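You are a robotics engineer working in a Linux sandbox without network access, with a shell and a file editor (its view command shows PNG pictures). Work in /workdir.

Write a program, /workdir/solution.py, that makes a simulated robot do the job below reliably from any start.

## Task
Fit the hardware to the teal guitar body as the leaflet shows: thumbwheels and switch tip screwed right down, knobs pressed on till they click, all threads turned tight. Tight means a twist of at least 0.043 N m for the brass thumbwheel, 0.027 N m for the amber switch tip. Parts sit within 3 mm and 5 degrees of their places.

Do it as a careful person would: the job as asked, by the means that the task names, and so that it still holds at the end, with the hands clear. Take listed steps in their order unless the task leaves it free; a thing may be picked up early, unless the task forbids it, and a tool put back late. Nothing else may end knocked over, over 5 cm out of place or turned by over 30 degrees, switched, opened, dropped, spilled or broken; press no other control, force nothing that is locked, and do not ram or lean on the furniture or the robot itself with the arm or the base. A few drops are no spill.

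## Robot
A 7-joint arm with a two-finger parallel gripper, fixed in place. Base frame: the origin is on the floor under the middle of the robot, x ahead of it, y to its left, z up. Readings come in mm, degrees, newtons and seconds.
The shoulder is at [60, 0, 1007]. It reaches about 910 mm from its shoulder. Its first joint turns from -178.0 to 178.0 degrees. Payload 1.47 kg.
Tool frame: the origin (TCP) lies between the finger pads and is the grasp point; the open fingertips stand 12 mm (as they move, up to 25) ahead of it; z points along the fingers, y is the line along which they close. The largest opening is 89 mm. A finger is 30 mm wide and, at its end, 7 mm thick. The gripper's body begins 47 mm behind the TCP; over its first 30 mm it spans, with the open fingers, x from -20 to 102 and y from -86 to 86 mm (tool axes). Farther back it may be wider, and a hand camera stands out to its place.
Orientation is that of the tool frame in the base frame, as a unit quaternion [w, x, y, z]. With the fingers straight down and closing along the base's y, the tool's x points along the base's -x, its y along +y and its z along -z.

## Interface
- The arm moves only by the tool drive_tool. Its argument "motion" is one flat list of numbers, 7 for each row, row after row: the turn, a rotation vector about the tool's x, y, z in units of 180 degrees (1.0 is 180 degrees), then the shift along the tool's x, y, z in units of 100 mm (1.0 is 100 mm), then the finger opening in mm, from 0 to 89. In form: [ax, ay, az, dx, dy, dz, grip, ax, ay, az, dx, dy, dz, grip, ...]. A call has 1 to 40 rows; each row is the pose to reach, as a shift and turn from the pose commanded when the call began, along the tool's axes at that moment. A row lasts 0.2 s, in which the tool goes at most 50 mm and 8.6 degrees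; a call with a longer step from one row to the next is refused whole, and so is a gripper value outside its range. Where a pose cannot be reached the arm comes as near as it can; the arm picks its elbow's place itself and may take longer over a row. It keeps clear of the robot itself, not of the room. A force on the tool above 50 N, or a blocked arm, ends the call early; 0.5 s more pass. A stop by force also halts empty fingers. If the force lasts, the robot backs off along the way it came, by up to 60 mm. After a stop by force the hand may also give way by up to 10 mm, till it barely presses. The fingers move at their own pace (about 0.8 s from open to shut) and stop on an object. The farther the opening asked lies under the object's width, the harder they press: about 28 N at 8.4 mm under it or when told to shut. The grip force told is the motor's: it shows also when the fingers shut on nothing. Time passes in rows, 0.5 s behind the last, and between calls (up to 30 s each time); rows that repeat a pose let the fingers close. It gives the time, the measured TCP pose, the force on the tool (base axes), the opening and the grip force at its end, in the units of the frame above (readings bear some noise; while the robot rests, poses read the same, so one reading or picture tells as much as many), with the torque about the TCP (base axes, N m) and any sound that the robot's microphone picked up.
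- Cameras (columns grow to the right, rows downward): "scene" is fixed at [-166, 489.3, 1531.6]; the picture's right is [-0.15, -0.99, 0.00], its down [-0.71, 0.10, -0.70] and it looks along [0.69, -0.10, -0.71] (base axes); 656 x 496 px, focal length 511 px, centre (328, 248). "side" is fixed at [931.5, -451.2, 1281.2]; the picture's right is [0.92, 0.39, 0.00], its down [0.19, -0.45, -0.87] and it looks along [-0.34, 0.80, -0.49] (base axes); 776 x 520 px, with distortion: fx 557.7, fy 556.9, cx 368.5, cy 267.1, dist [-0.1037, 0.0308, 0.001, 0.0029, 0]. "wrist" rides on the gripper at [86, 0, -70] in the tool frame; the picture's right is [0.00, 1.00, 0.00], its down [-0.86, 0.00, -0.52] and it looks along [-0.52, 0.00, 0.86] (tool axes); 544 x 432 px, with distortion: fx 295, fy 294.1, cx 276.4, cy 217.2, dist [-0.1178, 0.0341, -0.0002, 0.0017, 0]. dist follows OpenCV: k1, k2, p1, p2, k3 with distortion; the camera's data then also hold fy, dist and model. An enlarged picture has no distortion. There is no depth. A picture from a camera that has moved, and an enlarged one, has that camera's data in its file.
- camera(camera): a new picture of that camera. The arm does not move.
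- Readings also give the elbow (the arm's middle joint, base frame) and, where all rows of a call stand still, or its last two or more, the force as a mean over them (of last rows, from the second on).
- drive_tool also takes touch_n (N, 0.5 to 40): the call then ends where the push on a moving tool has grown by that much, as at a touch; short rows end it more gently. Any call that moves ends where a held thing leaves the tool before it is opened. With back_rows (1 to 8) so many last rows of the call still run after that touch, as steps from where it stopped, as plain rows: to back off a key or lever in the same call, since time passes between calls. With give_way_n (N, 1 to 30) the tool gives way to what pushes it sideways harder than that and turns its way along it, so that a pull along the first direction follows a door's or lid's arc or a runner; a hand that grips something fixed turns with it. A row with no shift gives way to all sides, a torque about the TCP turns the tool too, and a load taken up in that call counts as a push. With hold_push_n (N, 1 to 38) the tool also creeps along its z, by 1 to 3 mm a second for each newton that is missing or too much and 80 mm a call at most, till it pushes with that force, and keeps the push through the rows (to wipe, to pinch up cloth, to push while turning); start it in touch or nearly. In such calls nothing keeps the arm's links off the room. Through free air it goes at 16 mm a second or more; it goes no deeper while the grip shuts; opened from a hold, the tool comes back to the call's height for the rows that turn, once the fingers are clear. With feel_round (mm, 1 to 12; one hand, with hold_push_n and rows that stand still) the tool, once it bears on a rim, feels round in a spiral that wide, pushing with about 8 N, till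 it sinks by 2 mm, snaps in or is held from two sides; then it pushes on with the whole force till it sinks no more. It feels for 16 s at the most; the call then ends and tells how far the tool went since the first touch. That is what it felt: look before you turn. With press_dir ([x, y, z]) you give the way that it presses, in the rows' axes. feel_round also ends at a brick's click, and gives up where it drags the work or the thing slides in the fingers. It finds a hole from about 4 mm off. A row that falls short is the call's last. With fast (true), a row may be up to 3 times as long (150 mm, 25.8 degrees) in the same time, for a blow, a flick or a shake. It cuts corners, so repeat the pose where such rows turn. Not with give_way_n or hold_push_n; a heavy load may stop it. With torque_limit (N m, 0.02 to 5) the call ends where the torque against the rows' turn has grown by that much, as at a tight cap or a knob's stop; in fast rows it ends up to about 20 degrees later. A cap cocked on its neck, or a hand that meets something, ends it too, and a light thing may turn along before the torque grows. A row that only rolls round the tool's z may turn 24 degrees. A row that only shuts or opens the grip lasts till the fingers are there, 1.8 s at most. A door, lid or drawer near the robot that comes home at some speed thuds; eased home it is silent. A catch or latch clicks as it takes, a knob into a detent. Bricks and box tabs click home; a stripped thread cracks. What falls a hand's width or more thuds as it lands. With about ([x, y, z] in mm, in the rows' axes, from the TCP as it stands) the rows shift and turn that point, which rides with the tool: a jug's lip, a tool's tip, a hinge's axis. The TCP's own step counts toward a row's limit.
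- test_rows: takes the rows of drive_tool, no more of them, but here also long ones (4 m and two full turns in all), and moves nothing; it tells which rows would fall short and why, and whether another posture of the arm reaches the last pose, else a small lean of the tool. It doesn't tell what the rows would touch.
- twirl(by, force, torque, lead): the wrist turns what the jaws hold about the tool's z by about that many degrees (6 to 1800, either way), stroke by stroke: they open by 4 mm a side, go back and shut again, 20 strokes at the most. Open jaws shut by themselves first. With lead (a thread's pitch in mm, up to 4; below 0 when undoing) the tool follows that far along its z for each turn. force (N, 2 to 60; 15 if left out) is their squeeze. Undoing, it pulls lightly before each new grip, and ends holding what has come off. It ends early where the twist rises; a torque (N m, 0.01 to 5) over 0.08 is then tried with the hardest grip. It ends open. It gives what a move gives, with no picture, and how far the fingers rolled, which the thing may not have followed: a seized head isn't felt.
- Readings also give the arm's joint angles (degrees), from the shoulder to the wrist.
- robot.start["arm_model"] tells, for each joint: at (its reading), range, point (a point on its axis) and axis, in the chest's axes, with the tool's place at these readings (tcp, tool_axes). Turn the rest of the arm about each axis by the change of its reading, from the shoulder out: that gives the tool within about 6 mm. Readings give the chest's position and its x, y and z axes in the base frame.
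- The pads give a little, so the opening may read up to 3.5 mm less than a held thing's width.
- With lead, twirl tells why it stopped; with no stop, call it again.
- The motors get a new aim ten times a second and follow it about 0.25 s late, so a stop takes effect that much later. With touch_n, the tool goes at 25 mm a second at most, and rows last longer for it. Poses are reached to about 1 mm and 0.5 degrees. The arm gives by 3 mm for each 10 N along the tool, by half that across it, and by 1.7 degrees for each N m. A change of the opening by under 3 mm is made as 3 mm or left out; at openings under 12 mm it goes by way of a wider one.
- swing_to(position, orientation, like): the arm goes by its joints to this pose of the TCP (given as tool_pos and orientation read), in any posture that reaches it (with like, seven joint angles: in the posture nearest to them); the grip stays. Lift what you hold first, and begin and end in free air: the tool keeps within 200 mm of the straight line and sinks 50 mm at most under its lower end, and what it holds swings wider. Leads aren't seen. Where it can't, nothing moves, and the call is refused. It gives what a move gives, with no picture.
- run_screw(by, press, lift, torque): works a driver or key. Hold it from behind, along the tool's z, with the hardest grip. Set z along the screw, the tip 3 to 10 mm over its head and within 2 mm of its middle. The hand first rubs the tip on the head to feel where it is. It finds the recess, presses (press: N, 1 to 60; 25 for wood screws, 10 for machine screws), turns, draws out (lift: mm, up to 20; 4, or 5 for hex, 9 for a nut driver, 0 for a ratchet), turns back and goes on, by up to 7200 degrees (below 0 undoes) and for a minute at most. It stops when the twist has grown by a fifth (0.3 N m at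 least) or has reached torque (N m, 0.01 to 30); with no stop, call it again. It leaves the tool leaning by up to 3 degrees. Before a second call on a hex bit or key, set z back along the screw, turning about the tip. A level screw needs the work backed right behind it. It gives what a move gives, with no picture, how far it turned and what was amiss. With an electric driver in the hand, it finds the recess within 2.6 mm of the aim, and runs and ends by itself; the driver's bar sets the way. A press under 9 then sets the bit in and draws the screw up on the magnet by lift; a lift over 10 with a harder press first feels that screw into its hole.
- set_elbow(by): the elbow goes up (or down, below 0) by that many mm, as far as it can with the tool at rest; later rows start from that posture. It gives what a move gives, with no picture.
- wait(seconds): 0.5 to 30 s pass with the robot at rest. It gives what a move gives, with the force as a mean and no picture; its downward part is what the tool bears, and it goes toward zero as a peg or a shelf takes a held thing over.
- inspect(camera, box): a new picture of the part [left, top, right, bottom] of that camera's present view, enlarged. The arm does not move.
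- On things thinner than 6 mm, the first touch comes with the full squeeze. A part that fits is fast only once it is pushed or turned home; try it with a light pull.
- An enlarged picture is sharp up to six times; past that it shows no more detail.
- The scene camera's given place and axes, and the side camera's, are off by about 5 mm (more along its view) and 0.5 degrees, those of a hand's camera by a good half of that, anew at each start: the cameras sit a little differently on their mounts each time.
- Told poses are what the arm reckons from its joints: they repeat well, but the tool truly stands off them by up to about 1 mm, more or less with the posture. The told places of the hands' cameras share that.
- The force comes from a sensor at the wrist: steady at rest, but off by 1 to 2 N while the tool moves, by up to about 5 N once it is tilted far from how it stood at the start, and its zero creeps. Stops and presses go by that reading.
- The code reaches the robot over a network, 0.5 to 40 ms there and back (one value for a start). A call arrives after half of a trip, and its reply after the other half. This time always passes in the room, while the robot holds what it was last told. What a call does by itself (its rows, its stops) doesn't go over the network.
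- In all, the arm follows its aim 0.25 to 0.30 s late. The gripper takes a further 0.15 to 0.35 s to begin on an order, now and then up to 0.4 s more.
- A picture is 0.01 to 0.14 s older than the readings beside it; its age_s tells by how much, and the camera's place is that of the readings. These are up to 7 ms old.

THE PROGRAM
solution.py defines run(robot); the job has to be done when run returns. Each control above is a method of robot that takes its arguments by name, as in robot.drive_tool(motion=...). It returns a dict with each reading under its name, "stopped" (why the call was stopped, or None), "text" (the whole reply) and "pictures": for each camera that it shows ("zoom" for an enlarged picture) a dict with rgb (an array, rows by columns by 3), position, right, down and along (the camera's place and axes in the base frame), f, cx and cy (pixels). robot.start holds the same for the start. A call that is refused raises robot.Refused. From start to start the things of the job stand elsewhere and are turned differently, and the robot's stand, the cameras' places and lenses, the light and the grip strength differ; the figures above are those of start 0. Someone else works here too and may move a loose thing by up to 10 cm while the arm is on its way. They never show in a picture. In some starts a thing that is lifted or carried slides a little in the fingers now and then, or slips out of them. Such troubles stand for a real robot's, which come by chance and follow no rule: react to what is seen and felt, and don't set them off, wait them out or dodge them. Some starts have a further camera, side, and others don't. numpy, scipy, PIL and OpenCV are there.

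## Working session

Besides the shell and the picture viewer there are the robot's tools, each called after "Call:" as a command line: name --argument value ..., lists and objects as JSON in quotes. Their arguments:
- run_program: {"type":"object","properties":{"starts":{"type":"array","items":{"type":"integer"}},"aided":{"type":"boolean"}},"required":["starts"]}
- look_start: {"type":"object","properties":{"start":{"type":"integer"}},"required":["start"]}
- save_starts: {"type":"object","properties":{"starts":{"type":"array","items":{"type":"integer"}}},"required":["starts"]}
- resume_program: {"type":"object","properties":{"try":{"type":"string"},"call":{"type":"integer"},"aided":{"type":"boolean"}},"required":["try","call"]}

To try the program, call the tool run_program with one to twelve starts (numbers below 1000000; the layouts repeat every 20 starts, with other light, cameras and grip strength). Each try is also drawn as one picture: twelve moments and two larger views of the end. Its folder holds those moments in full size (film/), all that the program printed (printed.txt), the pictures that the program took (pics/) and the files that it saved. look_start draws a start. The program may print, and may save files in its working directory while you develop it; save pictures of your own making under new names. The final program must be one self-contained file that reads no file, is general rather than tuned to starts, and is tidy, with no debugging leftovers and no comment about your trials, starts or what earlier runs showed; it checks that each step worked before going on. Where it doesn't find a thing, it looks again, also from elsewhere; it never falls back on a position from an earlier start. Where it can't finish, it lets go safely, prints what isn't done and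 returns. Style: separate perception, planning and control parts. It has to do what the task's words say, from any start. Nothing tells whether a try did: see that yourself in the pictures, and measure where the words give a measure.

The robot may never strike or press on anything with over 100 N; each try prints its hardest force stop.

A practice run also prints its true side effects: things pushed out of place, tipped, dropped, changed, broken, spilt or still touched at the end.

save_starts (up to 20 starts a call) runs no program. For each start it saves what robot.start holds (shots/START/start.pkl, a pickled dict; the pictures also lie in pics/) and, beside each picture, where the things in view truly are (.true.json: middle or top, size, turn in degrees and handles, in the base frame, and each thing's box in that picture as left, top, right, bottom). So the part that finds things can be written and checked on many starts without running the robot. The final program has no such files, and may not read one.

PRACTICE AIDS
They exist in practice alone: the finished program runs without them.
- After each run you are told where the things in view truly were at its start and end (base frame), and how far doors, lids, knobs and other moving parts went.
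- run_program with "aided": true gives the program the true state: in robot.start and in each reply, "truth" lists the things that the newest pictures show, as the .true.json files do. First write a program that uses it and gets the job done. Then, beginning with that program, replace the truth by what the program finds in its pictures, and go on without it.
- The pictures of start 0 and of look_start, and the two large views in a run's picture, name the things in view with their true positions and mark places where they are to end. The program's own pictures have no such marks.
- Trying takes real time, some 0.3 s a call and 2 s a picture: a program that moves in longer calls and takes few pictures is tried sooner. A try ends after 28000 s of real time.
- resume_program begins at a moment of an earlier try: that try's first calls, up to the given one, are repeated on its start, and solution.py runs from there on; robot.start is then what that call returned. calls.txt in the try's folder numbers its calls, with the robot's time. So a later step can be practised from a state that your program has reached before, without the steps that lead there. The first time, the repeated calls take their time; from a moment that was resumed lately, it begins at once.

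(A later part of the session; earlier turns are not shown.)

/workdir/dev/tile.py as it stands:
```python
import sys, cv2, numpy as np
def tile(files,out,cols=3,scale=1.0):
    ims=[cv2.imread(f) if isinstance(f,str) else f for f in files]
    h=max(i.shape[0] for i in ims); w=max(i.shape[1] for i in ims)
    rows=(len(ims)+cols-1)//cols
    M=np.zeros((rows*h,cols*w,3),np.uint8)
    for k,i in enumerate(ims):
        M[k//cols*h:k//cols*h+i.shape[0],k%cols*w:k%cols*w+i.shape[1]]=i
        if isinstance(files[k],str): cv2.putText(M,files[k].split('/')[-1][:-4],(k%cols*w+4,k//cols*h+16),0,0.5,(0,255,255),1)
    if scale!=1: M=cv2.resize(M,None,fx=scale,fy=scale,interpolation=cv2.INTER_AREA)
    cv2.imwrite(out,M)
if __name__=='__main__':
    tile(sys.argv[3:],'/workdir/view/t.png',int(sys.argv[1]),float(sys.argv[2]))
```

```bash
cd /workdir && cat src/e_job.py
```

```text
# =============================================================================
# The job
# =============================================================================

class Job:
    ATTEMPTS = 14
    HOVER = 32.0    # how high over the guitar's top a part is held to be looked at
    BOARD_SPOTS = ((345, -55), (345, 55)), ((-315, 55), (-315, -55))
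    SEARCH_SPOTS = ((-110, -40), (90, 0), *BOARD_SPOTS[0], *BOARD_SPOTS[1], (-480, 0), (500, 0),
                    (-330, 220), (-250, -130), (350, 220), (300, -130), (50, -130), (50, 190))

    def __init__(self, robot):
        self.robot = robot
        self.arm = Arm(robot)
        self.kinematics = self.arm.kinematics
        self.hand = Hand(self.arm)
        self.camera = Camera(self.arm)
        self.bench = None
        self.done = set()
        self.bumps = []     # where the fingers met something on their way to the present part
        self.last_seen = self.arm.pose[:3, 3]   # where the search for a part begins
        self.slant = 0      # changes after each setback, so that things are seen from elsewhere

    # ---- moving and looking

    def planner(self, without=None):
        """A planner for the bench as it is, but for the part that is to be taken."""
        bench = self.bench
        relief = bench.relief([thing for thing in bench.loose if thing is not without])
        if without:
            relief.add(bench.rack_of(without) + self.bumps)
        return Planner(self.kinematics, relief)

    def go(self, target):
        arm = self.arm
        if arm.cramped or abs(arm.joints[4]) > 125:
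            self.unwind()
        arm.raise_elbow()
        points = [hand_points(round(arm.opening)), hand_points(round(arm.grip))]
        points += [arm.held.points] if arm.held else []
        arm.travel(self.planner().way(arm.aim, target, np.vstack(points)))

    def unwind(self):
        """Brings the arm back to its usual posture, high over the table and toward the guitar."""
        arm, kinematics = self.arm, self.kinematics
        arm.move(raised(arm.aim, 40), stride=20)
        high = raised(kinematics.drawn_in(arm.aim), max(0, USUAL_TABLE + 300 - arm.aim[2, 3]))
        arm.move(high, stride=30)
        bearing = kinematics.bearing(self.bench.guitar[:3, 3])
        position = apply(shift(*kinematics.shoulder[:2], high[2, 3]) @ turn(z=bearing), (420, 0, 0))
        try:
            arm.swing(tool_pose(position, bearing, 15))
        except self.robot.Refused:
            arm.follow(kinematics.arc(arm.aim, tool_pose(position, bearing, 15)))

    def face(self, point, distance, yaw=None, slant=0):
        """Brings the open hand's camera over the point. Returns whether the arm can."""
        for other in (0, 1):
            pose = self.planner().viewpoint(self.camera.mount, point, distance, yaw, self.slant + slant + other)
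            if pose is not None:
                self.arm.grip = 89.0
                with suppress(Cramped):
                    self.go(pose)
                    return True
        return False

    # ---- finding the guitar and the parts

    def guitar_spots(self):
        """Where the fixed cameras show something teal, and then all round the robot."""
        level = USUAL_TABLE + BODY_HEIGHT
        for name in [name for name in ('scene', 'side') if name in self.robot.start['pictures']]:
            picture = self.robot.camera(camera=name)['pictures'][name]
            yield from (pose[:3, 3] for pose in teal_bodies([View(picture)], level))
        for bearing in (0, 35, -35, 70, -70):
            yield apply(turn(z=bearing), (500, 0, level))

    def locate_guitar(self):
        """The guitar's pose, from an overview and then from close by."""
        arm = self.arm
        for spot in self.guitar_spots():
            pose = aimed_pose(self.camera.mount, spot, 380, self.kinematics.bearing(spot), 28)
            if self.kinematics.strain(pose) == np.inf:
                continue
            arm.move(raised(arm.aim, max(0, spot[2] + 200 - arm.aim[2, 3])))
            arm.swing(pose)
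            arm.wait()
            rough = find_guitar(self.camera.look(), spot[2])
            log('overview', rough and (pose_step(rough.pose), rough.score)) #dev
            if rough and rough.score > 0.5:
                fit = self.measure_guitar(rough.pose)
                if fit.score > 0.45:
                    return fit.pose
        raise Setback('the guitar is not to be seen')

    def measure_guitar(self, guess):
        arm, camera = self.arm, self.camera
        pose = tool_pose(apply(guess, (-60, 10, 90)), heading(guess[:3, 1]), 10)
        if self.bench:
            self.go(pose)
        else:
            arm.travel(self.kinematics.arc(arm.aim, pose))
            if not camera.calibrate():
                arm.move(arm.aim @ turn(z=20), rest=1)
                camera.calibrate()
        views = [camera.look_past(apply(guess, box_corners(*ranges, (0, 20))))
                 for ranges in (((-140, 110), (-115, 50)), ((-115, 25), (-50, 50)))]
        shape = self.bench.assembly() if self.bench else GUITAR
        fit = fit_shape(shape, guess, views, (5, 5, 8, 0.01, 0.01, 2), search=12)
        log('guitar', pose_step(fit.pose), fit.score) #dev
        return fit

    def relocate_guitar(self):
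        fit = self.measure_guitar(self.bench.guitar)
        self.bench.guitar = fit.pose if fit.score > 0.55 else self.locate_guitar()

    def survey(self):
        """Finds the two boards and the parts on them."""
        bench, pairs = self.bench, []
        for spots in self.BOARD_SPOTS:
            views = [self.camera.look_ahead() for spot in spots if self.face(
                apply(bench.guitar, (*spot, -BODY_HEIGHT)), 280, heading(bench.guitar[:3, 1]))]
            board = find_board(views, bench.table)
            bench.boards += [] if board is None else [board]
            pairs += [views] if views else []
        for views in pairs:
            bench.update(views)
        log('survey', len(bench.boards), bench) #dev

    def look_round(self, point, kind, slant=0):
        """Notes the parts round the point, and searches hard for a missing one of this kind."""
        if self.face(point, 260, slant=slant):
            view = self.camera.look_ahead()
            self.bench.update([view])
            if self.bench.lacks(kind):
                self.bench.seek(kind, view)
            log('round', point, self.bench) #dev

    def examine(self, thing):
        """Looks at a part from close by. Returns it as measured, with the picture, or None."""
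        bench, found, view = self.bench, None, None
        for slant in range(1 + (thing.score > bench.SURE)):
            if not found and self.face(thing.middle, 220, slant=slant):
                view = self.camera.look_at(thing.kind.shape, thing.pose, 10).behind(bench.blockers())
                found = bench.measure_again(thing, [view])
                log('examine', thing, found) #dev
                show('examine', [view], found) #dev
                found = found if found and found.score > 0.55 else None
        bench.loose = [other for other in bench.loose if other is not thing and not (found and found.rivals(other))]
        bench.refuted += [] if found else [thing]
        if view:
            bench.update([self.camera.look_ahead()], keep=found)
        return found and (found, view)

    def find(self, kind):
        """A loose part of this kind that has just been seen from close by, with that picture."""
        bench = self.bench
        spots = [apply(bench.guitar, (*spot, -BODY_HEIGHT / 2)) for spot in self.SEARCH_SPOTS]
        for _ in range(len(spots) + 1):
            while bench.best(kind):
                self.last_seen = bench.best(kind).middle
                sighting = self.examine(bench.best(kind))
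                if sighting:
                    return sighting
            spots.sort(key=lambda spot: -np.linalg.norm(spot - self.last_seen))
            if spots:
                self.look_round(spots.pop(), kind)
        bench.refuted.clear()
        raise Setback(f'no {kind.name} is to be seen')

    # ---- taking and putting

    def plan(self, thing, step):
        guitar = self.bench.guitar
        transfer = self.planner(thing).route(thing, guitar @ step.seat(step.kind.rest), guitar)
        if not transfer:
            self.bumps.clear()
            self.make_room(thing)
            raise Setback(f'the fingers cannot get at the {thing.kind.name}')
        log('plan', transfer) #dev
        return transfer

    def make_room(self, thing):
        """Slides the guitar a little away from a part that lies close beside it."""
        arm, bench = self.arm, self.bench
        shove = thing.middle[2] < bench.guitar[2, 3] - 10 and self.planner().shove(bench.guitar, thing.middle)
        if not shove:
            return
        tool, inward = shove
        length = min(20, 40 - np.linalg.norm(bench.guitar[:3, 3] - bench.first_place))
        if length > 5:
            arm.grip = self.hand.clear = 0.0
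            self.go(self.hand.stand_off(tool))
            if self.hand.reach(tool):
                bench.guitar = shift(*self.hand.slide((6 + length) * inward) - 6 * inward) @ bench.guitar
            self.hand.let_go()
            self.relocate_guitar()

    def stand_over(self, stance):
        self.arm.grip = self.hand.clear = stance.opening
        self.go(self.hand.stand_off(stance.tool))

    def pick(self, step):
        """Takes a part for the step and returns its transfer; None if it lies in its place already."""
        bench, kind = self.bench, step.kind
        seen, first_view = self.find(kind)
        if bench.sits(step, seen, kind.rest):
            bench.loose.remove(seen)
            return None
        self.stand_over(self.plan(seen, step).take)
        view = self.camera.look_at(kind.shape, seen.pose, 10).behind(bench.blockers())
        thing = bench.measure_again(seen, [first_view, view])
        log('measured', thing) #dev
        show('take', [first_view, view], thing) #dev
        if not thing or thing.score < 0.6 * seen.score:
            raise Setback(f'the {kind.name} is no longer where it was')
        bench.loose[bench.loose.index(seen)] = thing
        transfer = self.plan(thing, step)
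        self.stand_over(transfer.take)
        if not self.hand.reach(transfer.take.tool):
            self.bumps += [apply(self.arm.pose, sole) for sole in fingertip_soles(self.arm.opening)]
            raise Setback(f'the fingers met something beside the {kind.name}')
        bench.loose.remove(thing)
        self.hand.take(kind, transfer.take, transfer.grasp.width)
        bench.obstacles += bench.rack_of(thing)
        self.bumps.clear()
        return transfer

    def lay_down(self, stance):
        arm = self.arm
        self.go(raised(stance.tool, 12))
        self.hand.clear = stance.opening
        arm.wait()
        arm.tare()
        self.hand.sink(stance.tool[2, 3] - 8)
        self.bench.add(arm.held.thing(arm.pose))
        self.hand.let_go()

    def put_aside(self):
        """Lays the held part on a free spot of the guitar's top."""
        planner, held = self.planner(), self.arm.held
        part = self.arm.pose @ held.pose
        stances = (planner.putting(held, raised(stage, height)) for height in (0, 6, 12)
                   for stage in planner.stages(held.kind, part, self.bench.guitar))
        self.lay_down(next(filter(None, stances), held.origin))

    def hover(self, stance):
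        """Holds the part over its place, a little aside so that the camera sees both."""
        tool = raised(stance.tool, self.bench.guitar[2, 3] + self.HOVER - stance.part[2, 3])
        aside = apply(turn(z=camera_side(tool)), (-12 - 20 * max(0, tool[2, 0]), 0, 0))
        tool = shift(*aside) @ tool
        points = np.vstack([hand_points(round(self.arm.opening)), self.arm.held.points])
        self.go(raised(tool, max(0, 5 - self.planner().relief.clearance(apply(tool, points), 4))))

    def measure_grip(self):
        arm, held = self.arm, self.arm.held
        view = self.camera.look_at(held.kind.shape, arm.pose @ held.pose, 7)
        fit = fit_held(held, arm.pose, view)
        show('held', [view], Thing(held.kind, fit.pose)) #dev
        if fit.score < 0.35:
            raise Setback(f'the {held.kind.name} does not sit in the fingers as it should')
        held.pose = inverse(arm.pose) @ fit.pose

    def put(self, step, stance):
        """Carries the held part to its place, puts it on and lets go."""
        arm, bench, kind = self.arm, self.bench, step.kind
        for _ in range(4):
            self.hover(stance)
            self.measure_grip()
            view = self.camera.look_past(apply(bench.guitar @ step.seat(kind.rest), kind.shape.bounds(20)))
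            lost = not bench.track_guitar(view)
            if lost:
                self.relocate_guitar()
            seat = bench.guitar @ step.seat(kind.rest) if lost else bench.measure_seat(step, view)
            planned, stance = stance, self.planner().putting(arm.held, seat, stance.part)
            if not stance:
                break
            if lost or turn_between(planned.tool, stance.tool) > 20:
                continue
            self.hand.clear = stance.opening
            tool = raised(stance.tool, seat[2, 3] - stance.part[2, 3])
            proud = max(0, stance.part[2, 3] - seat[2, 3] - stance.clearance)   # the fingertips land first
            if self.hand.put_on(tool, kind.entry - kind.rest, proud + 1.1) < proud + 2.2:
                return self.hand.let_go()
            self.hand.lift()
        raise Setback(f'the {kind.name} did not go onto its place')

    def look_at_place(self, step, height):
        """The part at the step's place as seen from here, or None; and whether the guitar was there."""
        bench, shape = self.bench, step.kind.shape
        view = self.camera.look_at(shape, bench.guitar @ step.seat(height), 22)
        there = bench.track_guitar(view.behind([(shape, bench.guitar @ step.seat(height))]), step)
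        return bench.measure_mounted(step, height, view), there

    def is_seated(self, step, height, facing=True):
        """Whether the step's part is in its place; in doubt it is looked at from elsewhere."""
        bench = self.bench
        thing, there = self.look_at_place(step, height) if facing else (None, True)
        for _ in range(2):
            if thing and bench.sits(step, thing, height):
                break
            if not there:
                self.relocate_guitar()
            if self.face(apply(bench.guitar, (*step.place, height)), 170):
                thing, there = self.look_at_place(step, height)
            if there:
                break
        if thing and bench.sits(step, thing, height):
            bench.fitted[step] = bench.snug(step, thing)
            return True
        bench.fitted.pop(step, None)
        if thing:
            bench.add(thing)
        return False

    def fasten(self, step):
        arm, bench, kind = self.arm, self.bench, step.kind
        bearing = self.kinematics.bearing(apply(bench.guitar, (*step.place, 0)))
        if kind.twist:
            width = kind.holds[0].width
            fingertips = kind.home + min(3, kind.shape.high[2] - 5.5)
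            point = apply(bench.guitar, (*step.place, fingertips + fingertip_reach(width)))
            arm.grip = self.hand.clear = width + 10
            self.go(tool_pose(point + (0, 0, 25), bearing + 110))
            self.hand.screw(kind, point)
        if kind.clicks and arm.clicks == self.clicks:
            top = kind.rest + kind.shape.high[2] + fingertip_reach(0)
            tool = tool_pose(apply(bench.guitar, (*step.place, top)), bearing)
            arm.grip = self.hand.clear = 0.0
            self.go(raised(tool, 15))
            if not self.hand.press(tool):
                raise Setback(f'the {kind.name} did not click')
        if (kind.twist or kind.clicks) and not self.is_seated(step, kind.home, facing=bool(kind.twist)):
            raise Setback(f'the {kind.name} is not right down')

    # ---- the steps

    def recover(self, step):
        """Frees the hand, and looks where the part has got to."""
        arm, bench = self.arm, self.bench
        self.slant += 1
        bench.mishandled.add(step.kind)
        if arm.held:
            return self.put_aside()
        self.last_seen = np.r_[arm.pose[:2, 3], bench.guitar[2, 3] - BODY_HEIGHT / 2]
        self.hand.let_go()
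        near = np.hypot(*(self.last_seen - apply(bench.guitar, (*step.place, 0)))[:2]) < 60
        if not (near and self.is_seated(step, step.kind.rest, facing=False)):
            self.look_round(self.last_seen, step.kind)
            if bench.lacks(step.kind):
                self.look_round(self.last_seen, step.kind, slant=1)

    def do(self, step):
        """Does a step of the leaflet, and tries again after each setback."""
        troubled, self.clicks = False, self.arm.clicks
        for _ in range(self.ATTEMPTS):
            log('=====', step.kind.name, step.place) #dev
            try:
                if troubled:
                    self.recover(step)
                    troubled = False
                if step not in self.bench.fitted:
                    transfer = self.pick(step)
                    if transfer and transfer.staged:
                        self.lay_down(transfer.put)
                        continue
                    if transfer:
                        self.put(step, transfer.put)
                    if not self.is_seated(step, step.kind.rest):
                        raise Setback(f'the {step.kind.name} does not sit in its place')
                self.fasten(step)
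                self.done.add(step)
                self.slant = 0
                return
            except Exception as setback:
                print(f'Trying again: {setback}.')
                log('' if isinstance(setback, Setback) else 'FAULT ' + traceback.format_exc()) #dev
                troubled = True
        raise Setback(f'the {step.kind.name} could not be fitted')

    def review(self):
        """Looks once more at the parts that nothing holds down, and fits again what has left its place."""
        facing = self.face(apply(self.bench.guitar, (-10, 0, 0)), 210)
        for step in STEPS:
            if step.kind in UNFASTENED and not self.is_seated(step, step.kind.home, facing):
                self.done.discard(step)
                self.do(step)

    def work(self):
        self.bench = Bench(self.locate_guitar())
        self.survey()
        for step in STEPS:
            self.do(step)
        log('REVIEW') #dev
        self.review()

    def withdraw(self):
        """Lays down what the hand holds, and takes the hand clear of the work."""
        arm = self.arm
        if arm.held:
            self.put_aside()
        elif arm.squeeze > 3:
            self.hand.let_go()
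        arm.move(raised(arm.aim, max(0, USUAL_TABLE + 220 - arm.aim[2, 3])), rest=1)


def run(robot):
    job = Job(robot)
    for task in (job.work, job.withdraw):
        try:
            task()
        except Exception as setback:
            print(f'Stopped: {setback}.')
            log('' if isinstance(setback, Setback) else 'FAULT ' + traceback.format_exc()) #dev
    missing = [step.kind.name for step in STEPS if step not in job.done]
    print('Not done: ' + ', '.join(missing) + '.' if missing else 'All the hardware is fitted.')
```

```bash
cd /workdir && dev/L 035_start69 295 350 200; cat dev/lib.py; cat dev/harness.py
```

```text
[297] drive 14r g50.0 t704.9 p[509.2,299.0,869.6] F[-0.7,-0.4,-1.0] T0.11 w49.6/0.1
lays [(5, np.float64(0.72), 68)]
measured pickug(122.4,88.2,32.0 t90 s0.72)
plan STAGED w38 f12.1 c2.9 o50/50 p60/-30 r78/10 at [511.74 298.89 817.39]
[299] drive 4r g50.0 t707.7 p[509.7,297.8,867.4] F[-0.8,-0.6,-0.4] T0.16 w49.6/0.1
[300] drive 14r g50.0 touch_n=4 t711.0 p[509.4,297.1,816.8] F[-0.5,-0.2,-0.1] T0.09 w49.6/0.0
  T 301 pickup 528,277,817 y46 t90
[301] drive 3r g32.0 t713.3 p[509.4,297.3,816.9] F[-0.5,-0.2,-0.2] T0.09 w38.0/17.0
  T 302 pickup 528,277,824 y46 t90
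[302] drive 4r g32.0 t714.6 p[509.5,297.1,824.2] F[-0.6,-0.4,-1.7] T0.1 w38.0/17.0
  T 303 pickup 529,277,833 y46 t90
[303] drive 5r g32.0 t716.2 p[509.6,297.0,832.9] F[-0.1,0.1,-1.5] T0.02 w38.0/16.9
  T 304 pickup 399,161,809 y105 t0
[304] drive 19r g32.0 t720.6 p[398.5,161.2,837.0] F[-0.3,-0.3,-0.9] T0.02 w38.0/16.7
[305] wait t721.6 p[398.6,161.2,837.1] F[-0.3,-0.3,-1.0] T0.02 w38.0/16.7
  T 306 pickup 399,161,795 y105 t0
[306] drive 12r g32.0 touch_n=5 t724.2 p[398.4,161.2,822.3] F[-0.6,-0.1,-0.2] T0.04 w38.0/16.7 ['stopped in row 10: touch']
[307] wait t725.3 p[398.4,161.2,822.3] F[-0.8,-0.1,-0.2] T0.05 w38.0/16.3
[308] drive 5r g32.0 touch_n=5 t726.4 p[398.4,161.3,822.3] F[-0.4,0.0,-0.2] T0.05 w38.0/17.0 ['stopped in row 3: touch']
[309] wait t727.4 p[398.5,161.3,822.3] F[-0.5,-0.1,-0.3] T0.06 w38.0/16.9
[310] drive 3r g50.0 t729.0 p[398.4,161.4,822.5] F[-0.4,-0.2,0.6] T0.03 w49.6/0.1
[311] drive 5r g50.0 t730.5 p[398.1,161.1,872.3] F[-0.3,0.0,-0.2] T0.03 w49.6/0.0
===== gold pickup (85, 0)
[312] drive 11r g89.0 t733.9 p[380.2,153.6,914.5] F[-0.2,-0.2,-0.2] T0.03 w88.4/0.1
lays [(0, 0.93, 135), (2, 0.56, 11), (1, 0.85, 60), (3, 0.66, 40)]
examine pickug(108.1,-90.6,12.6 t1 s1.00) pickug(111.7,-89.2,11.1 t1 s0.93)
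!!! Trying again: the fingers cannot get at the gold pickup. @ 314

===== gold pickup (85, 0)
[315] drive 3r g50.0 t742.3 p[380.2,153.6,914.5] F[-0.2,-0.1,-0.1] T0.03 w49.6/0.0
[316] drive 5r g50.0 t743.8 p[380.4,153.9,964.2] F[-0.4,0.3,-0.1] T0.01 w49.6/0.0
[317] drive 8r g89.0 t746.8 p[376.2,144.5,920.2] F[0.0,0.7,0.6] T-0.01 w88.4/0.1
round [380.2 153.6 760.95] ring(302.8,-70.9,-30.2 t0 s0.85) ring(407.6,-78.0,-30.2 t0 s0.84) bridg(-315.9,52.5,-26.7 t0 s0.75) tailp(-242.2,76.6,-27.2 t0 s0.88) pickub(68.3,-215.2,-22.9 t90 s0.67) pic
[319] drive 4r g89.0 t748.4 p[390.7,145.4,912.4] F[-0.3,0.7,0.0] T0.0 w88.4/0.1
lays [(0, 0.82, 101), (2, 0.64, 25), (1, 0.76, 45), (3, 0.71, 67)]
examine pickug(111.7,-89.2,11.1 t1 s0.93) pickug(112.5,-88.9,13.0 t0 s0.82)
!!! Trying again: the fingers cannot get at the gold pickup. @ 321

===== gold pickup (85, 0)
[322] drive 3r g50.0 t756.5 p[390.7,145.5,912.5] F[-0.3,0.6,0.0] T-0.01 w49.6/0.1
[323] drive 5r g50.0 t758.0 p[390.7,145.5,963.3] F[-0.3,0.3,-0.3] T0.0 w49.6/0.1
[324] drive 14r g89.0 t762.0 p[408.9,138.6,919.2] F[-0.3,0.1,-0.1] T0.02 w88.4/0.2
round [390.7 145.4 760.95] ring(302.8,-70.9,-30.2 t0 s0.85) ring(407.6,-78.0,-30.2 t0 s0.84) bridg(-315.9,52.5,-26.7 t0 s0.75) tailp(-242.2,76.6,-27.2 t0 s0.88) pickug(88.9,-2.8,11.8 t92 s0.55) pickug
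[326] drive 7r g89.0 t764.2 p[343.0,167.1,902.3] F[-0.2,0.1,0.2] T0.03 w88.4/0.1
lays [(0, 0.83, 94), None, (1, 0.61, 16), (3, 0.63, 41)]
examine pickug(112.5,-88.9,13.0 t0 s0.82) pickug(111.2,-88.0,13.0 t0 s0.83)
!!! Trying again: the fingers cannot get at the gold pickup. @ 328

===== gold pickup (85, 0)
[329] drive 3r g50.0 t771.7 p[343.1,167.1,902.3] F[-0.3,0.0,0.1] T0.03 w49.6/0.1
[330] drive 5r g50.0 t773.3 p[342.7,167.2,952.6] F[-0.4,0.5,-0.4] T-0.03 w49.6/0.1
[331] set_e by=300 t774.5 p[343.2,167.7,952.5] F[-0.6,0.5,0.1] T-0.01 w49.6/0.1 ['out of reach, approached as far as the arm can: row 1']
[332] drive 10r g89.0 t777.7 p[360.8,175.9,918.8] F[-0.4,0.2,-0.2] T0.02 w88.4/0.0
round [343. 167.1 760.95] ring(302.8,-70.9,-30.2 t0 s0.85) ring(407.6,-78.0,-30.2 t0 s0.84) bridg(-315.9,52.5,-26.7 t0 s0.75) tailp(-242.2,76.6,-27.2 t0 s0.88) pickug(88.9,-2.8,11.8 t92 s0.55) pickug(
[334] drive 5r g89.0 t779.4 p[405.1,162.9,915.2] F[-0.5,0.5,0.0] T0.0 w88.4/0.1
lays [(0, 0.75, 78), None, (1, 0.65, 26), (3, 0.65, 49)]
examine pickug(111.2,-88.0,13.0 t0 s0.83) pickug(112.1,-89.3,13.0 t0 s0.75)
!!! Trying again: the fingers cannot get at the gold pickup. @ 336

===== gold pickup (85, 0)
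[337] drive 3r g50.0 t787.1 p[405.0,163.0,915.1] F[-0.5,0.5,0.0] T-0.01 w49.6/0.0
[338] drive 5r g50.0 t788.6 p[404.7,163.4,965.4] F[-0.3,0.2,-0.1] T0.02 w49.6/0.1
[339] drive 8r g89.0 t791.5 p[429.9,202.9,912.1] F[0.1,-0.1,0.3] T0.02 w88.4/0.0
round [405.1 162.9 760.95] ring(302.8,-70.9,-30.2 t0 s0.85) ring(407.6,-78.0,-30.2 t0 s0.84) bridg(-315.9,52.5,-26.7 t0 s0.75) tailp(-242.2,76.6,-27.2 t0 s0.88) pickug(88.9,-2.8,11.8 t92 s0.55) pickug
[341] drive 4r g89.0 t793.0 p[412.8,183.6,912.3] F[-0.5,0.5,0.1] T0.02 w88.4/0.1
lays [(0, 0.87, 119), None, (1, 0.74, 42), None]
examine pickug(112.1,-89.3,13.0 t0 s0.75) pickug(113.3,-90.5,10.9 t0 s0.87)
!!! Trying again: the fingers cannot get at the gold pickup. @ 343

===== gold pickup (85, 0)
[344] drive 3r g50.0 t800.5 p[412.9,183.6,912.3] F[-0.4,0.5,0.0] T0.02 w49.6/0.1
[345] drive 5r g50.0 t802.1 p[412.7,182.5,962.2] F[-0.3,-0.2,-0.2] T0.03 w49.6/0.0
[346] drive 12r g89.0 t805.7 p[459.3,175.4,912.2] F[-0.6,0.3,0.1] T0.03 w88.4/0.0
round [412.8 183.6 760.95] ring(302.8,-70.9,-30.2 t0 s0.85) ring(407.6,-78.0,-30.2 t0 s0.84) bridg(-315.9,52.5,-26.7 t0 s0.75) tailp(-242.2,76.6,-27.2 t0 s0.88) pickug(113.3,-90.5,10.9 t0 s0.87)
[348] drive 5r g89.0 t807.4 p[424.0,153.2,909.8] F[-0.2,0.5,0.1] T0.01 w88.4/0.1
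lays [(0, 0.82, 101), None, (1, 0.8, 52), None]
examine pickug(113.3,-90.5,10.9 t0 s0.87) pickug(110.9,-89.6,10.9 t0 s0.82)
plan w38 f12.1 c0.8 o50/50 p0/0 r10/-13 at [397.39 161.73 815.87]
import glob, pickle, sys, json, time, os
sys.path.insert(0,'/workdir/dev')
for f in sorted(glob.glob('/workdir/src/[a-z]_*.py')): exec(compile(open(f).read(),f,'exec'))
from tile import tile
np.set_printoptions(suppress=True,precision=2,linewidth=160)
log=lambda *a:None; show=lambda *a:None
def load(run,name): return pickle.load(open(glob.glob(f'/workdir/runs/{run}*/{name}.pkl')[0],'rb'))
def overlay(view,items,zoom=1):
    im=view.image[:,:,::-1].astype(np.uint8).copy()
    if zoom!=1: im=cv2.resize(im,None,fx=zoom,fy=zoom,interpolation=cv2.INTER_CUBIC)
    for shape,pose in items:
        m=visible_edges(shape,pose,view)
        if m is None: continue
        m=match_edges(m,0.5)
        ok=m.found&(abs(m.misfit(pose))<0.5+0.2*m.scale)
        for u,o in zip((view.project(apply(pose,m.points))+.5)*zoom-.5,ok):
            cv2.circle(im,(int(u[0]*16),int(u[1]*16)),12,(255,0,255) if o else (255,255,0),-1,cv2.LINE_AA,4)
    return im
def view(d,err=None,hand=True):
    v=View(d,err)
    if hand: v.blockers=[(fingers_shape(d.get('opening',89)),d['hand'])]
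    return v
def survey(s): return pickle.load(open(sorted(glob.glob(f'/workdir/runs/*_start{s}/survey.pkl'))[-1],'rb'))
def state(run,k): return pickle.load(open(glob.glob(f'/workdir/runs/{run}*/state{k}.pkl')[0],'rb'))
def pic(run,n,err,opening=89):
    R=glob.glob(f'/workdir/runs/{run}*')[0]; calls=[int(l.split()[0]) for l in open(R+'/calls.txt') if l.strip().endswith('inspect')]
    fs=sorted(glob.glob(R+'/pics/*_zoom.png'),key=lambda f:int(os.path.basename(f).split('_')[0])); f=fs[calls[-len(fs):].index(n)]; d=json.load(open(f[:-3]+'json')); d['rgb']=cv2.imread(f)[:,:,::-1]
    v=View(d,err); mount=shift(86,0,-70); mount[:3,:3]=np.array([[0,1,0],[-0.857,0,-0.515],[-0.515,0,0.857]]).T
    v.hand=v.told@inverse(mount); v.blockers=[(fingers_shape(opening),v.hand)]; return v
def bench_of(run,k):
    d=state(run,k); b=Bench(d['G']); b.boards=d['boards']; b.obstacles=d['obst']; b.loose=[Thing(KINDS[i],p,s) for i,p,s in d['loose']]; b.fitted={STEPS[i]:p for i,p in d['fitted'].items()}
    b.error=d['error']; return b
def desc(b,t):
    if not t: return t
    m=apply(inverse(b.guitar),t.middle); return f"{t.kind.name}({m[0]:.1f},{m[1]:.1f},{m[2]:.1f} t{tilt(t.pose):.0f} s{t.score:.2f})"
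def sheet(ims,n=3,path='/tmp/m.png',w=500):
    ims=[cv2.resize(i,(w,w*432//544),interpolation=cv2.INTER_AREA) for i in ims]
    while len(ims)%n: ims.append(ims[0]*0)
    cv2.imwrite(path,np.vstack([np.hstack(ims[k:k+n]) for k in range(0,len(ims),n)]))


# ---------------- development harness (not part of the final program)
import pickle, time, sys, os, traceback
np.set_printoptions(suppress=True,precision=2,linewidth=170)
SKIP=('mean force',"joints allow a turn about the tool's z of",'time','tool_pos','orientation','force','ft_torque','gripper_width','finger_force','joint angles','elbow','chest position','chest axes')
LOG=open('log.txt','w',buffering=1)
_print=print
def log(*a): _print(*a,file=LOG)
def print(*a):
    _print(*a); log('!!!',*a,'@',SPY[0].n)
def truth_text(truth):
    things=truth['things'] if isinstance(truth,dict) else truth
    try: return ' | '.join(f"{t['name'].split()[-1][:6]} {','.join(str(round(c)) for c in t['centre'])} y{t.get('yaw',0):.0f} t{t.get('tilt',0)}" for t in things if 'centre' in t)
    except Exception: return str(truth)[:3000]
class Spy:
    def __init__(s,robot): s.r=robot; s.start=robot.start; s.Refused=robot.Refused; s.n=0; s.truth=robot.start.get('truth')
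    def __getattr__(s,name):
        def call(**kw):
            s.n+=1
            r=getattr(s.r,name)(**kw)
            if r.get('truth'): s.truth=r['truth']; log('   [T]',s.n,truth_text(s.truth))
            if 'tool_pos' in r and name not in('inspect','camera'):
                k={a:(b if a!='motion' else f'{len(b)//7}r g{b[-1]:.1f}') for a,b in kw.items() if a not in('position','orientation','like','press_dir','seconds')}
                extra=[l.split('; the commanded')[0].replace('the force on the tool changed by as much as was asked','touch') for l in r['text'].split('\n') if l.split(':')[0] not in SKIP]
                log(f"   [{s.n}] {name[:5]} {' '.join(f'{a}={round(b,2)}' if a!='motion' else b for a,b in k.items())} t{r['time']} p{r['tool_pos']} F{r['force']} T{r['ft_torque'][2]} w{r['gripper_width']}/{r['finger_force']} q{np.round(r['joint angles']).astype(int).tolist()}".replace(', ',','),extra or '')
            return r
        return call
def overlay(view,items):
    im=view.image[:,:,::-1].astype(np.uint8).copy()
    for shape,pose in items:
        m=visible_edges(shape,pose,view)
        if m is None: continue
        m=match_edges(m,0.5)
        ok=m.found&(abs(m.misfit(pose))<0.5+0.2*m.scale)
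        for u,o in zip(view.project(apply(pose,m.points)),ok):
            cv2.circle(im,(int(u[0]*16),int(u[1]*16)),14,(255,0,255) if o else (255,255,0),-1,cv2.LINE_AA,4)
    return im
SPY=[None]; JOB=[None]
def show(tag,views,item):
    items=[] if not item else [(item.kind.shape,item.pose)] if isinstance(item,Thing) else [item]
    for k,v in enumerate(views): cv2.imwrite(f'o{SPY[0].n:04d}_{tag}{k}.jpg',overlay(v,items),[1,90])
def _thing(t):
    G=JOB[0].bench.guitar; m=apply(inverse(G),t.middle); s=f"{t.kind.name.split()[-1][:5]}{t.kind.colour[0]*('pickup'==t.kind.name.split()[-1])}({m[0]:.1f},{m[1]:.1f},{m[2]:.1f} t{tilt(t.pose):.0f} s{t.score:.2f})"
    return s
Thing.__repr__=_thing
Bench.__repr__=lambda b:' '.join(map(repr,b.loose))
def _transfer(r):
    kin=JOB[0].kinematics; lo=apply(r.grasp.tool,box_corners((-15,15),(0,),(fingertip_reach(r.grasp.width),)))[:,2].min()
    return f"{'STAGED '*r.staged}w{r.grasp.width:.0f} f{lo:.1f} c{r.cost:.1f} o{r.take.opening}/{r.put.opening} p{np.degrees(np.arcsin(r.take.tool[2,0])):.0f}/{np.degrees(np.arcsin(r.put.tool[2,0])):.0f} r{kin.roll(r.take.tool):.0f}/{kin.roll(r.put.tool):.0f} at {r.take.tool[:3,3]}"
Transfer.__repr__=_transfer
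_init=Job.__init__
def _job_init(self,robot): _init(self,robot); JOB[0]=self
Job.__init__=_job_init
_do=Job.do
def _job_do(self,step):
    b=self.bench
    pickle.dump(dict(n=SPY[0].n,G=b.guitar,boards=b.boards,obst=b.obstacles,loose=[(KINDS.index(t.kind),t.pose,t.score) for t in b.loose],fitted={STEPS.index(s):p for s,p in b.fitted.items()},error=self.camera.error,aim=self.arm.aim,grip=self.arm.grip),open(f'state{STEPS.index(step)}.pkl','wb'))
    log('STATE',STEPS.index(step),'call',SPY[0].n,'cpu',round(time.process_time()))
    return _do(self,step)
Job.do=_job_do
_run=run
def run(robot):
    SPY[0]=Spy(robot)
    try: _run(SPY[0])
    except Exception: print(traceback.format_exc())
    log('cpu',round(time.process_time()))
def resume(robot,path,steps):
    r=SPY[0]=Spy(robot); d=pickle.load(open(path,'rb')); r.n=d['n']-1
    r.start=dict(r.start); r.start['pictures']=dict(r.start.get('pictures') or {},**r.camera(camera='wrist')['pictures'])
    r.start.setdefault('arm_model',pickle.load(open('/workdir/shots/0/start.pkl','rb'))['arm_model']); r.start['pictures'].setdefault('scene',None)
    j=Job(r); b=j.bench=Bench(d['G']); b.boards=d['boards']; b.obstacles=d['obst']; b.loose=[Thing(KINDS[k],p,s) for k,p,s in d['loose']]; b.fitted={STEPS[k]:p for k,p in d['fitted'].items()}
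    j.camera.error=d['error']; j.arm.aim=d['aim']; j.arm.grip=d['grip']; j.done=set(b.fitted)
    try:
        for k in steps: j.do(STEPS[k])
    except Exception: print(traceback.format_exc())
    return j
```

```bash
cd /workdir && grep -n "^round" runs/035_start69/log.txt | sed -n '1,40p' | cut -c1-700 | tail -9; echo; grep -n "^round" runs/035_start64/log.txt | cut -c1-700 | tail -4
```

```text
762:round [380.2  153.6  760.95] ring(302.8,-70.9,-30.2 t0 s0.85) ring(407.6,-78.0,-30.2 t0 s0.84) bridg(-315.9,52.5,-26.7 t0 s0.75) tailp(-242.2,76.6,-27.2 t0 s0.88) pickub(68.3,-215.2,-22.9 t90 s0.67) pickug(88.9,-2.8,11.8 t92 s0.55) pickug(111.7,-89.2,11.1 t1 s0.93)
779:round [390.7  145.4  760.95] ring(302.8,-70.9,-30.2 t0 s0.85) ring(407.6,-78.0,-30.2 t0 s0.84) bridg(-315.9,52.5,-26.7 t0 s0.75) tailp(-242.2,76.6,-27.2 t0 s0.88) pickug(88.9,-2.8,11.8 t92 s0.55) pickug(112.5,-88.9,13.0 t0 s0.82)
798:round [343.   167.1  760.95] ring(302.8,-70.9,-30.2 t0 s0.85) ring(407.6,-78.0,-30.2 t0 s0.84) bridg(-315.9,52.5,-26.7 t0 s0.75) tailp(-242.2,76.6,-27.2 t0 s0.88) pickug(88.9,-2.8,11.8 t92 s0.55) pickug(111.2,-88.0,13.0 t0 s0.83)
815:round [405.1  162.9  760.95] ring(302.8,-70.9,-30.2 t0 s0.85) ring(407.6,-78.0,-30.2 t0 s0.84) bridg(-315.9,52.5,-26.7 t0 s0.75) tailp(-242.2,76.6,-27.2 t0 s0.88) pickug(88.9,-2.8,11.8 t92 s0.55) pickug(112.1,-89.3,13.0 t0 s0.75)
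832:round [412.8  183.6  760.95] ring(302.8,-70.9,-30.2 t0 s0.85) ring(407.6,-78.0,-30.2 t0 s0.84) bridg(-315.9,52.5,-26.7 t0 s0.75) tailp(-242.2,76.6,-27.2 t0 s0.88) pickug(113.3,-90.5,10.9 t0 s0.87)
873:round [433.6  235.   760.95] ring(302.2,-72.4,-30.1 t0 s0.85) ring(407.0,-79.7,-30.1 t0 s0.84) bridg(-316.3,52.5,-26.7 t0 s0.75) tailp(-242.5,76.4,-27.2 t0 s0.88) pickug(98.6,-42.5,13.0 t0 s0.67)
1031:round [438.1  232.8  760.81] bridg(-316.2,53.8,-26.5 t0 s0.75) tailp(-242.4,77.4,-27.0 t0 s0.88) ring(122.4,-7.6,11.3 t18 s0.98)
1226:round [398.09 162.55 789.9 ] tailp(-242.1,77.2,-26.9 t0 s0.88) bridg(109.1,-88.9,7.1 t180 s0.99) bridg(84.1,-203.6,-21.7 t160 s0.62)
1487:round [397.2  162.6  792.35] tailp(103.1,-89.8,8.9 t90 s0.87) tailp(54.3,-207.6,-34.2 t70 s0.82)

1031:round [ 332.84 -221.93  790.06] tailp(-327.5,117.6,-27.2 t0 s0.71) bridg(108.3,-90.1,7.1 t180 s0.80)
1297:round [ 332.68 -223.69  789.27] tailp(112.3,-91.9,8.9 t90 s0.75) tailp(108.8,-80.8,7.0 t83 s0.61) tailp(69.0,-189.9,-22.0 t65 s0.75)
1316:round [ 319.1  -215.6   760.75] tailp(108.8,-80.8,7.0 t83 s0.61) tailp(69.0,-189.9,-22.0 t65 s0.75) tailp(112.3,-91.8,8.9 t90 s0.92)
1335:round [ 316.9  -224.1   760.75] tailp(69.0,-189.9,-22.0 t65 s0.75) tailp(112.6,-91.9,8.8 t90 s0.91)
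```

```bash
cd /workdir && sed -n '/^class Bench/,$p' src/b_perception.py
```

```text
class Bench:
    """What is known of the guitar, the boards and the parts."""
    SURE = 0.66

    def __init__(self, guitar):
        self.guitar = guitar
        self.first_place = guitar[:3, 3]
        self.leaflet, self.leaflet_foot = apply(guitar, LEAFLET_ZONE), apply(guitar, LEAFLET_FOOT)
        self.boards = []
        self.obstacles = []         # racks, and what the fingers have run into
        self.loose = []
        self.fitted = {}            # for each step, its part's pose in the guitar's frame
        self.refuted = []           # sightings that a closer look did not bear out
        self.mishandled = set()     # the kinds of which a part may have been dropped or knocked over

    @property
    def table(self):
        return self.guitar[2, 3] - BODY_HEIGHT

    def relief(self, loose=()):
        """The boards, the guitar with all that is fitted to it, and these loose parts."""
        relief = Relief(self.table)
        relief.add([apply(board, BOARD.points) for board in self.boards] + [self.leaflet])
        relief.paint(apply(self.guitar, OUTLINE), self.guitar[2, 3])
        relief.paint(apply(self.guitar, NECK_POCKET), self.guitar[2, 3] + NECK_POCKET[0, 2])
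        for cavity in CAVITIES:
            relief.paint(apply(self.guitar, rectangle_points(19, 35, 0, cavity)),
                         self.guitar[2, 3] + BLACK_PICKUP.home)
        posts = [apply(self.guitar, solid.points) for solid in GUITAR.solids if solid.centre[2] > 0]
        parts = [apply(thing.pose, solid.points) for thing in self.mounted() + list(loose)
                 for solid in thing.kind.shape.solids]
        relief.add(posts + parts + self.obstacles)
        return relief

    def mounted(self, without=None):
        return [Thing(step.kind, self.guitar @ pose) for step, pose in self.fitted.items()
                if step is not without]

    def rack_level(self, kind):
        return self.table + BOARD_HEIGHT + kind.rack_height

    def rack_of(self, thing):
        """The solids of the rack on which the part lies, if it does."""
        kind = thing.kind
        racked = kind.rack and tilt(thing.pose) < 1 and abs(thing.pose[2, 3] - self.rack_level(kind)) < 1
        return [apply(thing.pose, points) for points in kind.rack] if racked else []

    def best(self, kind):
        """The most promising loose part of a kind, or None. One on the guitar may be in the way."""
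        return max((thing for thing in self.loose if thing.kind is kind), default=None,
                   key=lambda thing: thing.score + 0.4 * (thing.middle[2] > self.guitar[2, 3]))

    def lacks(self, kind):
        needed = sum(step.kind is kind and step not in self.fitted for step in STEPS)
        return sum(thing.kind is kind and thing.score > self.SURE for thing in self.loose) < needed

    def levels(self, kind, guess):
        """The heights at which a part near the guess could stand upright."""
        middle = apply(guess, kind.shape.middle)
        places = [apply(self.guitar, (*step.place, 0)) for step in STEPS if step.kind is kind]
        if min(np.hypot(*(place - middle)[:2]) for place in places) < 15:
            return [self.guitar[2, 3] + kind.rest]
        if middle[2] > self.guitar[2, 3] - 5:
            return []
        racked = [self.rack_level(kind)] if kind.rack else []
        return racked if kind.round else racked + [self.table + BOARD_HEIGHT]

    def measure(self, kind, guess, views, relief, close=True):
        """The part near the guess, or None if its edges or its colour are not there."""
        eye = views[-1].eye
        levels = self.levels(kind, guess) if kind.round or kind.lay(guess) == UPRIGHT else ()
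        starts = [level_pose(kind, guess, level, eye) for level in levels]
        fit = fit_part(kind, starts + likely_poses(kind, guess, relief, eye), views, close)
        if close and fit.score < 0.85:
            free = fit_freely(kind, guess, views, close)
            fit = free if free.score > max(fit.score + 0.1, 0.6) else fit
        if close and kind.chamfer:
            fit.pose = true_side(kind, fit.pose, guess, views[-1])
        return self.sighting(kind, fit, views)

    def measure_again(self, thing, views):
        """A sighted part from close by, or None. A block that may have tumbled is tried on each long face."""
        kind, guesses, relief = thing.kind, [thing.pose], self.relief()
        if kind.tumbles and kind in self.mishandled and kind.lay(thing.pose) not in ENDS:
            guesses += [kind.rolled(thing.pose, angle) for angle in (90, 180, 270)]
        things = [self.measure(kind, guess, views, relief) for guess in guesses
                  if not (kind.reversible and kind.lay(guess) == UPSIDE_DOWN)]
        log('   lays', [t and (kind.lay(t.pose), round(t.score, 2), round(evidence(t, views[-1]))) for t in things]) #dev
        return max(filter(None, things), key=lambda thing: evidence(thing, views[-1]), default=None)

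    def sighting(self, kind, fit, views):
        score = fit.score - 0.3 * max(0.0, 0.9 - fit.seen)
        plain = kind.tumbles and kind.lay(fit.pose) != UPRIGHT     # a bare outline fits by chance more easily
        sunk = apply(fit.pose, kind.shape.middle)[2] < self.table - 4
        good = score > (0.55 if plain else kind.least_score) and not sunk and shows_colour(kind, fit.pose, views)
        return Thing(kind, fit.pose, score) if good else None

    def blockers(self, without=None):
        return [(thing.kind.shape, thing.pose) for thing in self.mounted(without)]

    def assembly(self, without=None):
        """The guitar with what is fitted to it."""
        return Assembly([(GUITAR, np.eye(4))] + [(step.kind.shape, pose) for step, pose in self.fitted.items()
                                                 if step is not without])

    def track_guitar(self, view, without=None):
        """Corrects the guitar's pose from a close view. Returns whether it was about where it had been."""
        fit = fit_shape(self.assembly(without), self.guitar, [view], (2, 2, 0.1, 0.01, 0.01, 0.3), search=5)
        near = np.linalg.norm((fit.pose - self.guitar)[:3, 3]) < 3
        log('track', pose_step(inverse(self.guitar) @ fit.pose), fit.score) #dev
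        show('track', [view], (self.assembly(without), fit.pose)) #dev
        if fit.score > 0.5:
            self.guitar = fit.pose
        return fit.score > 0.5 and near

    def measure_seat(self, step, view):
        """Where the step's part comes to rest, from the very edges that it goes onto."""
        base = step.around
        shape, guess = (base.kind.shape, self.guitar @ self.fitted[base]) if base else (GUITAR, self.guitar)
        view = view.behind(self.blockers(base) + [(GUITAR, self.guitar)] * bool(base))
        fit = fit_shape(shape, guess, [view], (1, 1, 0.1, 0.01, 0.01, 0.7 if base else 0.15))
        log('seat', pose_step(inverse(guess) @ fit.pose), fit.score) #dev
        pose = fit.pose if fit.score > 0.4 else guess
        return raised(pose, step.kind.rest - base.kind.home) if base else pose @ step.seat(step.kind.rest)

    def measure_mounted(self, step, height, view):
        """The step's part in its place at about this height, or just over it; or None."""
        kind = step.kind
        view = view.behind(self.blockers(step) + [(GUITAR, self.guitar)])
        doubt = (0.3, 0.3, 4, 0.3, 0.3, 0.01) if kind.round else (0.7, 0.7, 4, 2, 2, 0.7)
        fit = fit_shape(kind.shape, self.guitar @ step.seat(height), [view], doubt, search=6)
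        log('check', pose_step(inverse(self.guitar @ step.seat(height)) @ fit.pose), fit.score) #dev
        show('check', [view], (kind.shape, fit.pose)) #dev
        good = fit.score > 0.45 and shows_colour(kind, fit.pose, [view])
        return Thing(kind, fit.pose, fit.score) if good else None

    def sits(self, step, thing, height):
        """Whether the part is at the step's place, level, and no higher than about this."""
        pose = inverse(self.guitar @ step.seat(height)) @ thing.pose
        square = tilt(pose) < 20 if step.kind.round else max(tilt(pose), abs(wrap(heading(pose[:3, 0]), 180))) < 5
        return np.hypot(*pose[:2, 3]) < 3.5 and pose[2, 3] < 2.2 and square

    def snug(self, step, thing):
        """The pose in the guitar's frame in which the seated part ends."""
        seat, play = step.seat(step.kind.home), 0.0 if step.kind.round else 1.0
        pose = inverse(self.guitar @ seat) @ thing.pose
        x, y, yaw = np.clip([*pose[:2, 3], wrap(heading(pose[:3, 0]), 180)], -play, play)
        return seat @ shift(x, y) @ turn(z=yaw)

    def add(self, thing):
        """Keeps the better one where two sightings are rivals."""
        rivals = [other for other in self.loose if other.rivals(thing)]
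        if all(thing.merit > other.merit for other in rivals):
            self.loose = [other for other in self.loose if other not in rivals] + [thing]

    def update(self, views, keep=None):
        """Forgets the parts that have left their places in the views, and adds new ones.

        keep is a part that was measured from close by; no other sighting displaces it.
        """
        self.loose = [thing for thing in self.loose if not self.is_gone(thing, views)]
        self.loose += [keep] if keep else []
        relief = self.relief()
        for view, on_guitar in itertools.product(views, (False, True)):
            kinds = list(filter(self.lacks, KINDS))
            level = self.guitar[2, 3] if on_guitar else self.table + BOARD_HEIGHT / 2
            edges = EdgeMap(view, level + SCAN_HEIGHT, 1.5) if kinds else None
            for kind in filter(self.lacks, kinds):
                for guess in self.guesses(kind, edges, on_guitar):
                    if self.is_news(Thing(kind, guess), views):
                        thing = self.measure(kind, guess, views, relief, close=False)
                        if thing and not self.is_refuted(thing) and not (keep and keep.rivals(thing)):
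                            self.add(thing)

    def seek(self, kind, view):
        """Searches the view for a part of this kind that may lean on anything."""
        view = view.behind(self.blockers())
        relief, top = self.relief(self.known()), self.guitar[2, 3]
        for on_guitar, heights in ((True, (top + 6, top + 18)), (False, (top - 34, top - 22))):
            edges = EdgeMap(view, np.mean(heights), 1.0, self.unexplained(view))
            region = self.region(kind, edges, on_guitar)
            groups = leaning_poses(kind, heights) if region.any() else ()
            for guess in (guess for poses in groups for guess in edges.scan(kind.shape, poses, 8, 8, 2, region)):
                thing = self.measure(kind, guess, [view], relief)
                log('   seek', Thing(kind, guess), thing) #dev
                if thing and not self.is_refuted(thing) and not any(map(thing.coincides, self.mounted())):
                    self.add(thing)

    def unexplained(self, view):
        """A picture that is zero where the view shows the edges of what is known."""
        rims = [apply(raised(self.guitar, z), OUTLINE) for z in (0, -BODY_HEIGHT)]
        rims += [apply(board, BOARD.points) for board in self.boards]
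        shapes = [(GUITAR, self.guitar)] + [(thing.kind.shape, thing.pose) for thing in self.known()]
        solids = [apply(pose, solid.points) for shape, pose in shapes + view.blockers for solid in shape.solids]
        return view.rest(rims, solids + self.obstacles + [self.leaflet_foot])

    def is_gone(self, thing, views):
        fit = fit_shape(thing.kind.shape, thing.pose, views, (2, 2, 1, 1, 1, 2), search=4)
        return fit.seen > 0.8 and (fit.score < thing.kind.least_score - 0.1
                                   or not shows_colour(thing.kind, fit.pose, views))

    def known(self):
        return self.mounted() + [thing for thing in self.loose if thing.score > self.SURE]

    def is_news(self, sighting, views):
        return not any(map(sighting.overlaps, self.known())) and (
            sighting.kind is RING or shows_colour(sighting.kind, sighting.pose, views))

    def is_refuted(self, thing):
        return any(other.kind is thing.kind and other.overlaps(thing) and thing.score < other.score + 0.1
                   for other in self.refuted)

    def region(self, kind, edges, on_guitar):
        """The cells of the map, on the guitar or beside it, at which a part's middle could be."""
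        region = edges.view.holds(edges.view.project(edges.grid))
        region &= edges.covered([apply(self.guitar, TABLE_ZONE)])
        region &= edges.covered([apply(self.guitar, OUTLINE)]) == on_guitar
        return region if kind.colour == 'grey' else region & has_colour(kind.colour, edges.colours)

    def guesses(self, kind, edges, on_guitar):
        """Poses at which the map may show a part of this kind that lies level and free."""
        region = self.region(kind, edges, on_guitar)
        region &= ~edges.covered([footprint(thing.kind.shape, thing.pose) for thing in self.known()])
        if not region.any():
            return []
        poses = resting_poses(kind, edges.level - SCAN_HEIGHT)
        if kind.rack and not on_guitar:
            poses += resting_poses(kind, self.rack_level(kind))
        tiles = 3 if kind.round or kind.shape.high[2] > 20 else 1
        return edges.scan(kind.shape, poses, 4, max(12, kind.shape.high[1] / 2), tiles, region)
```

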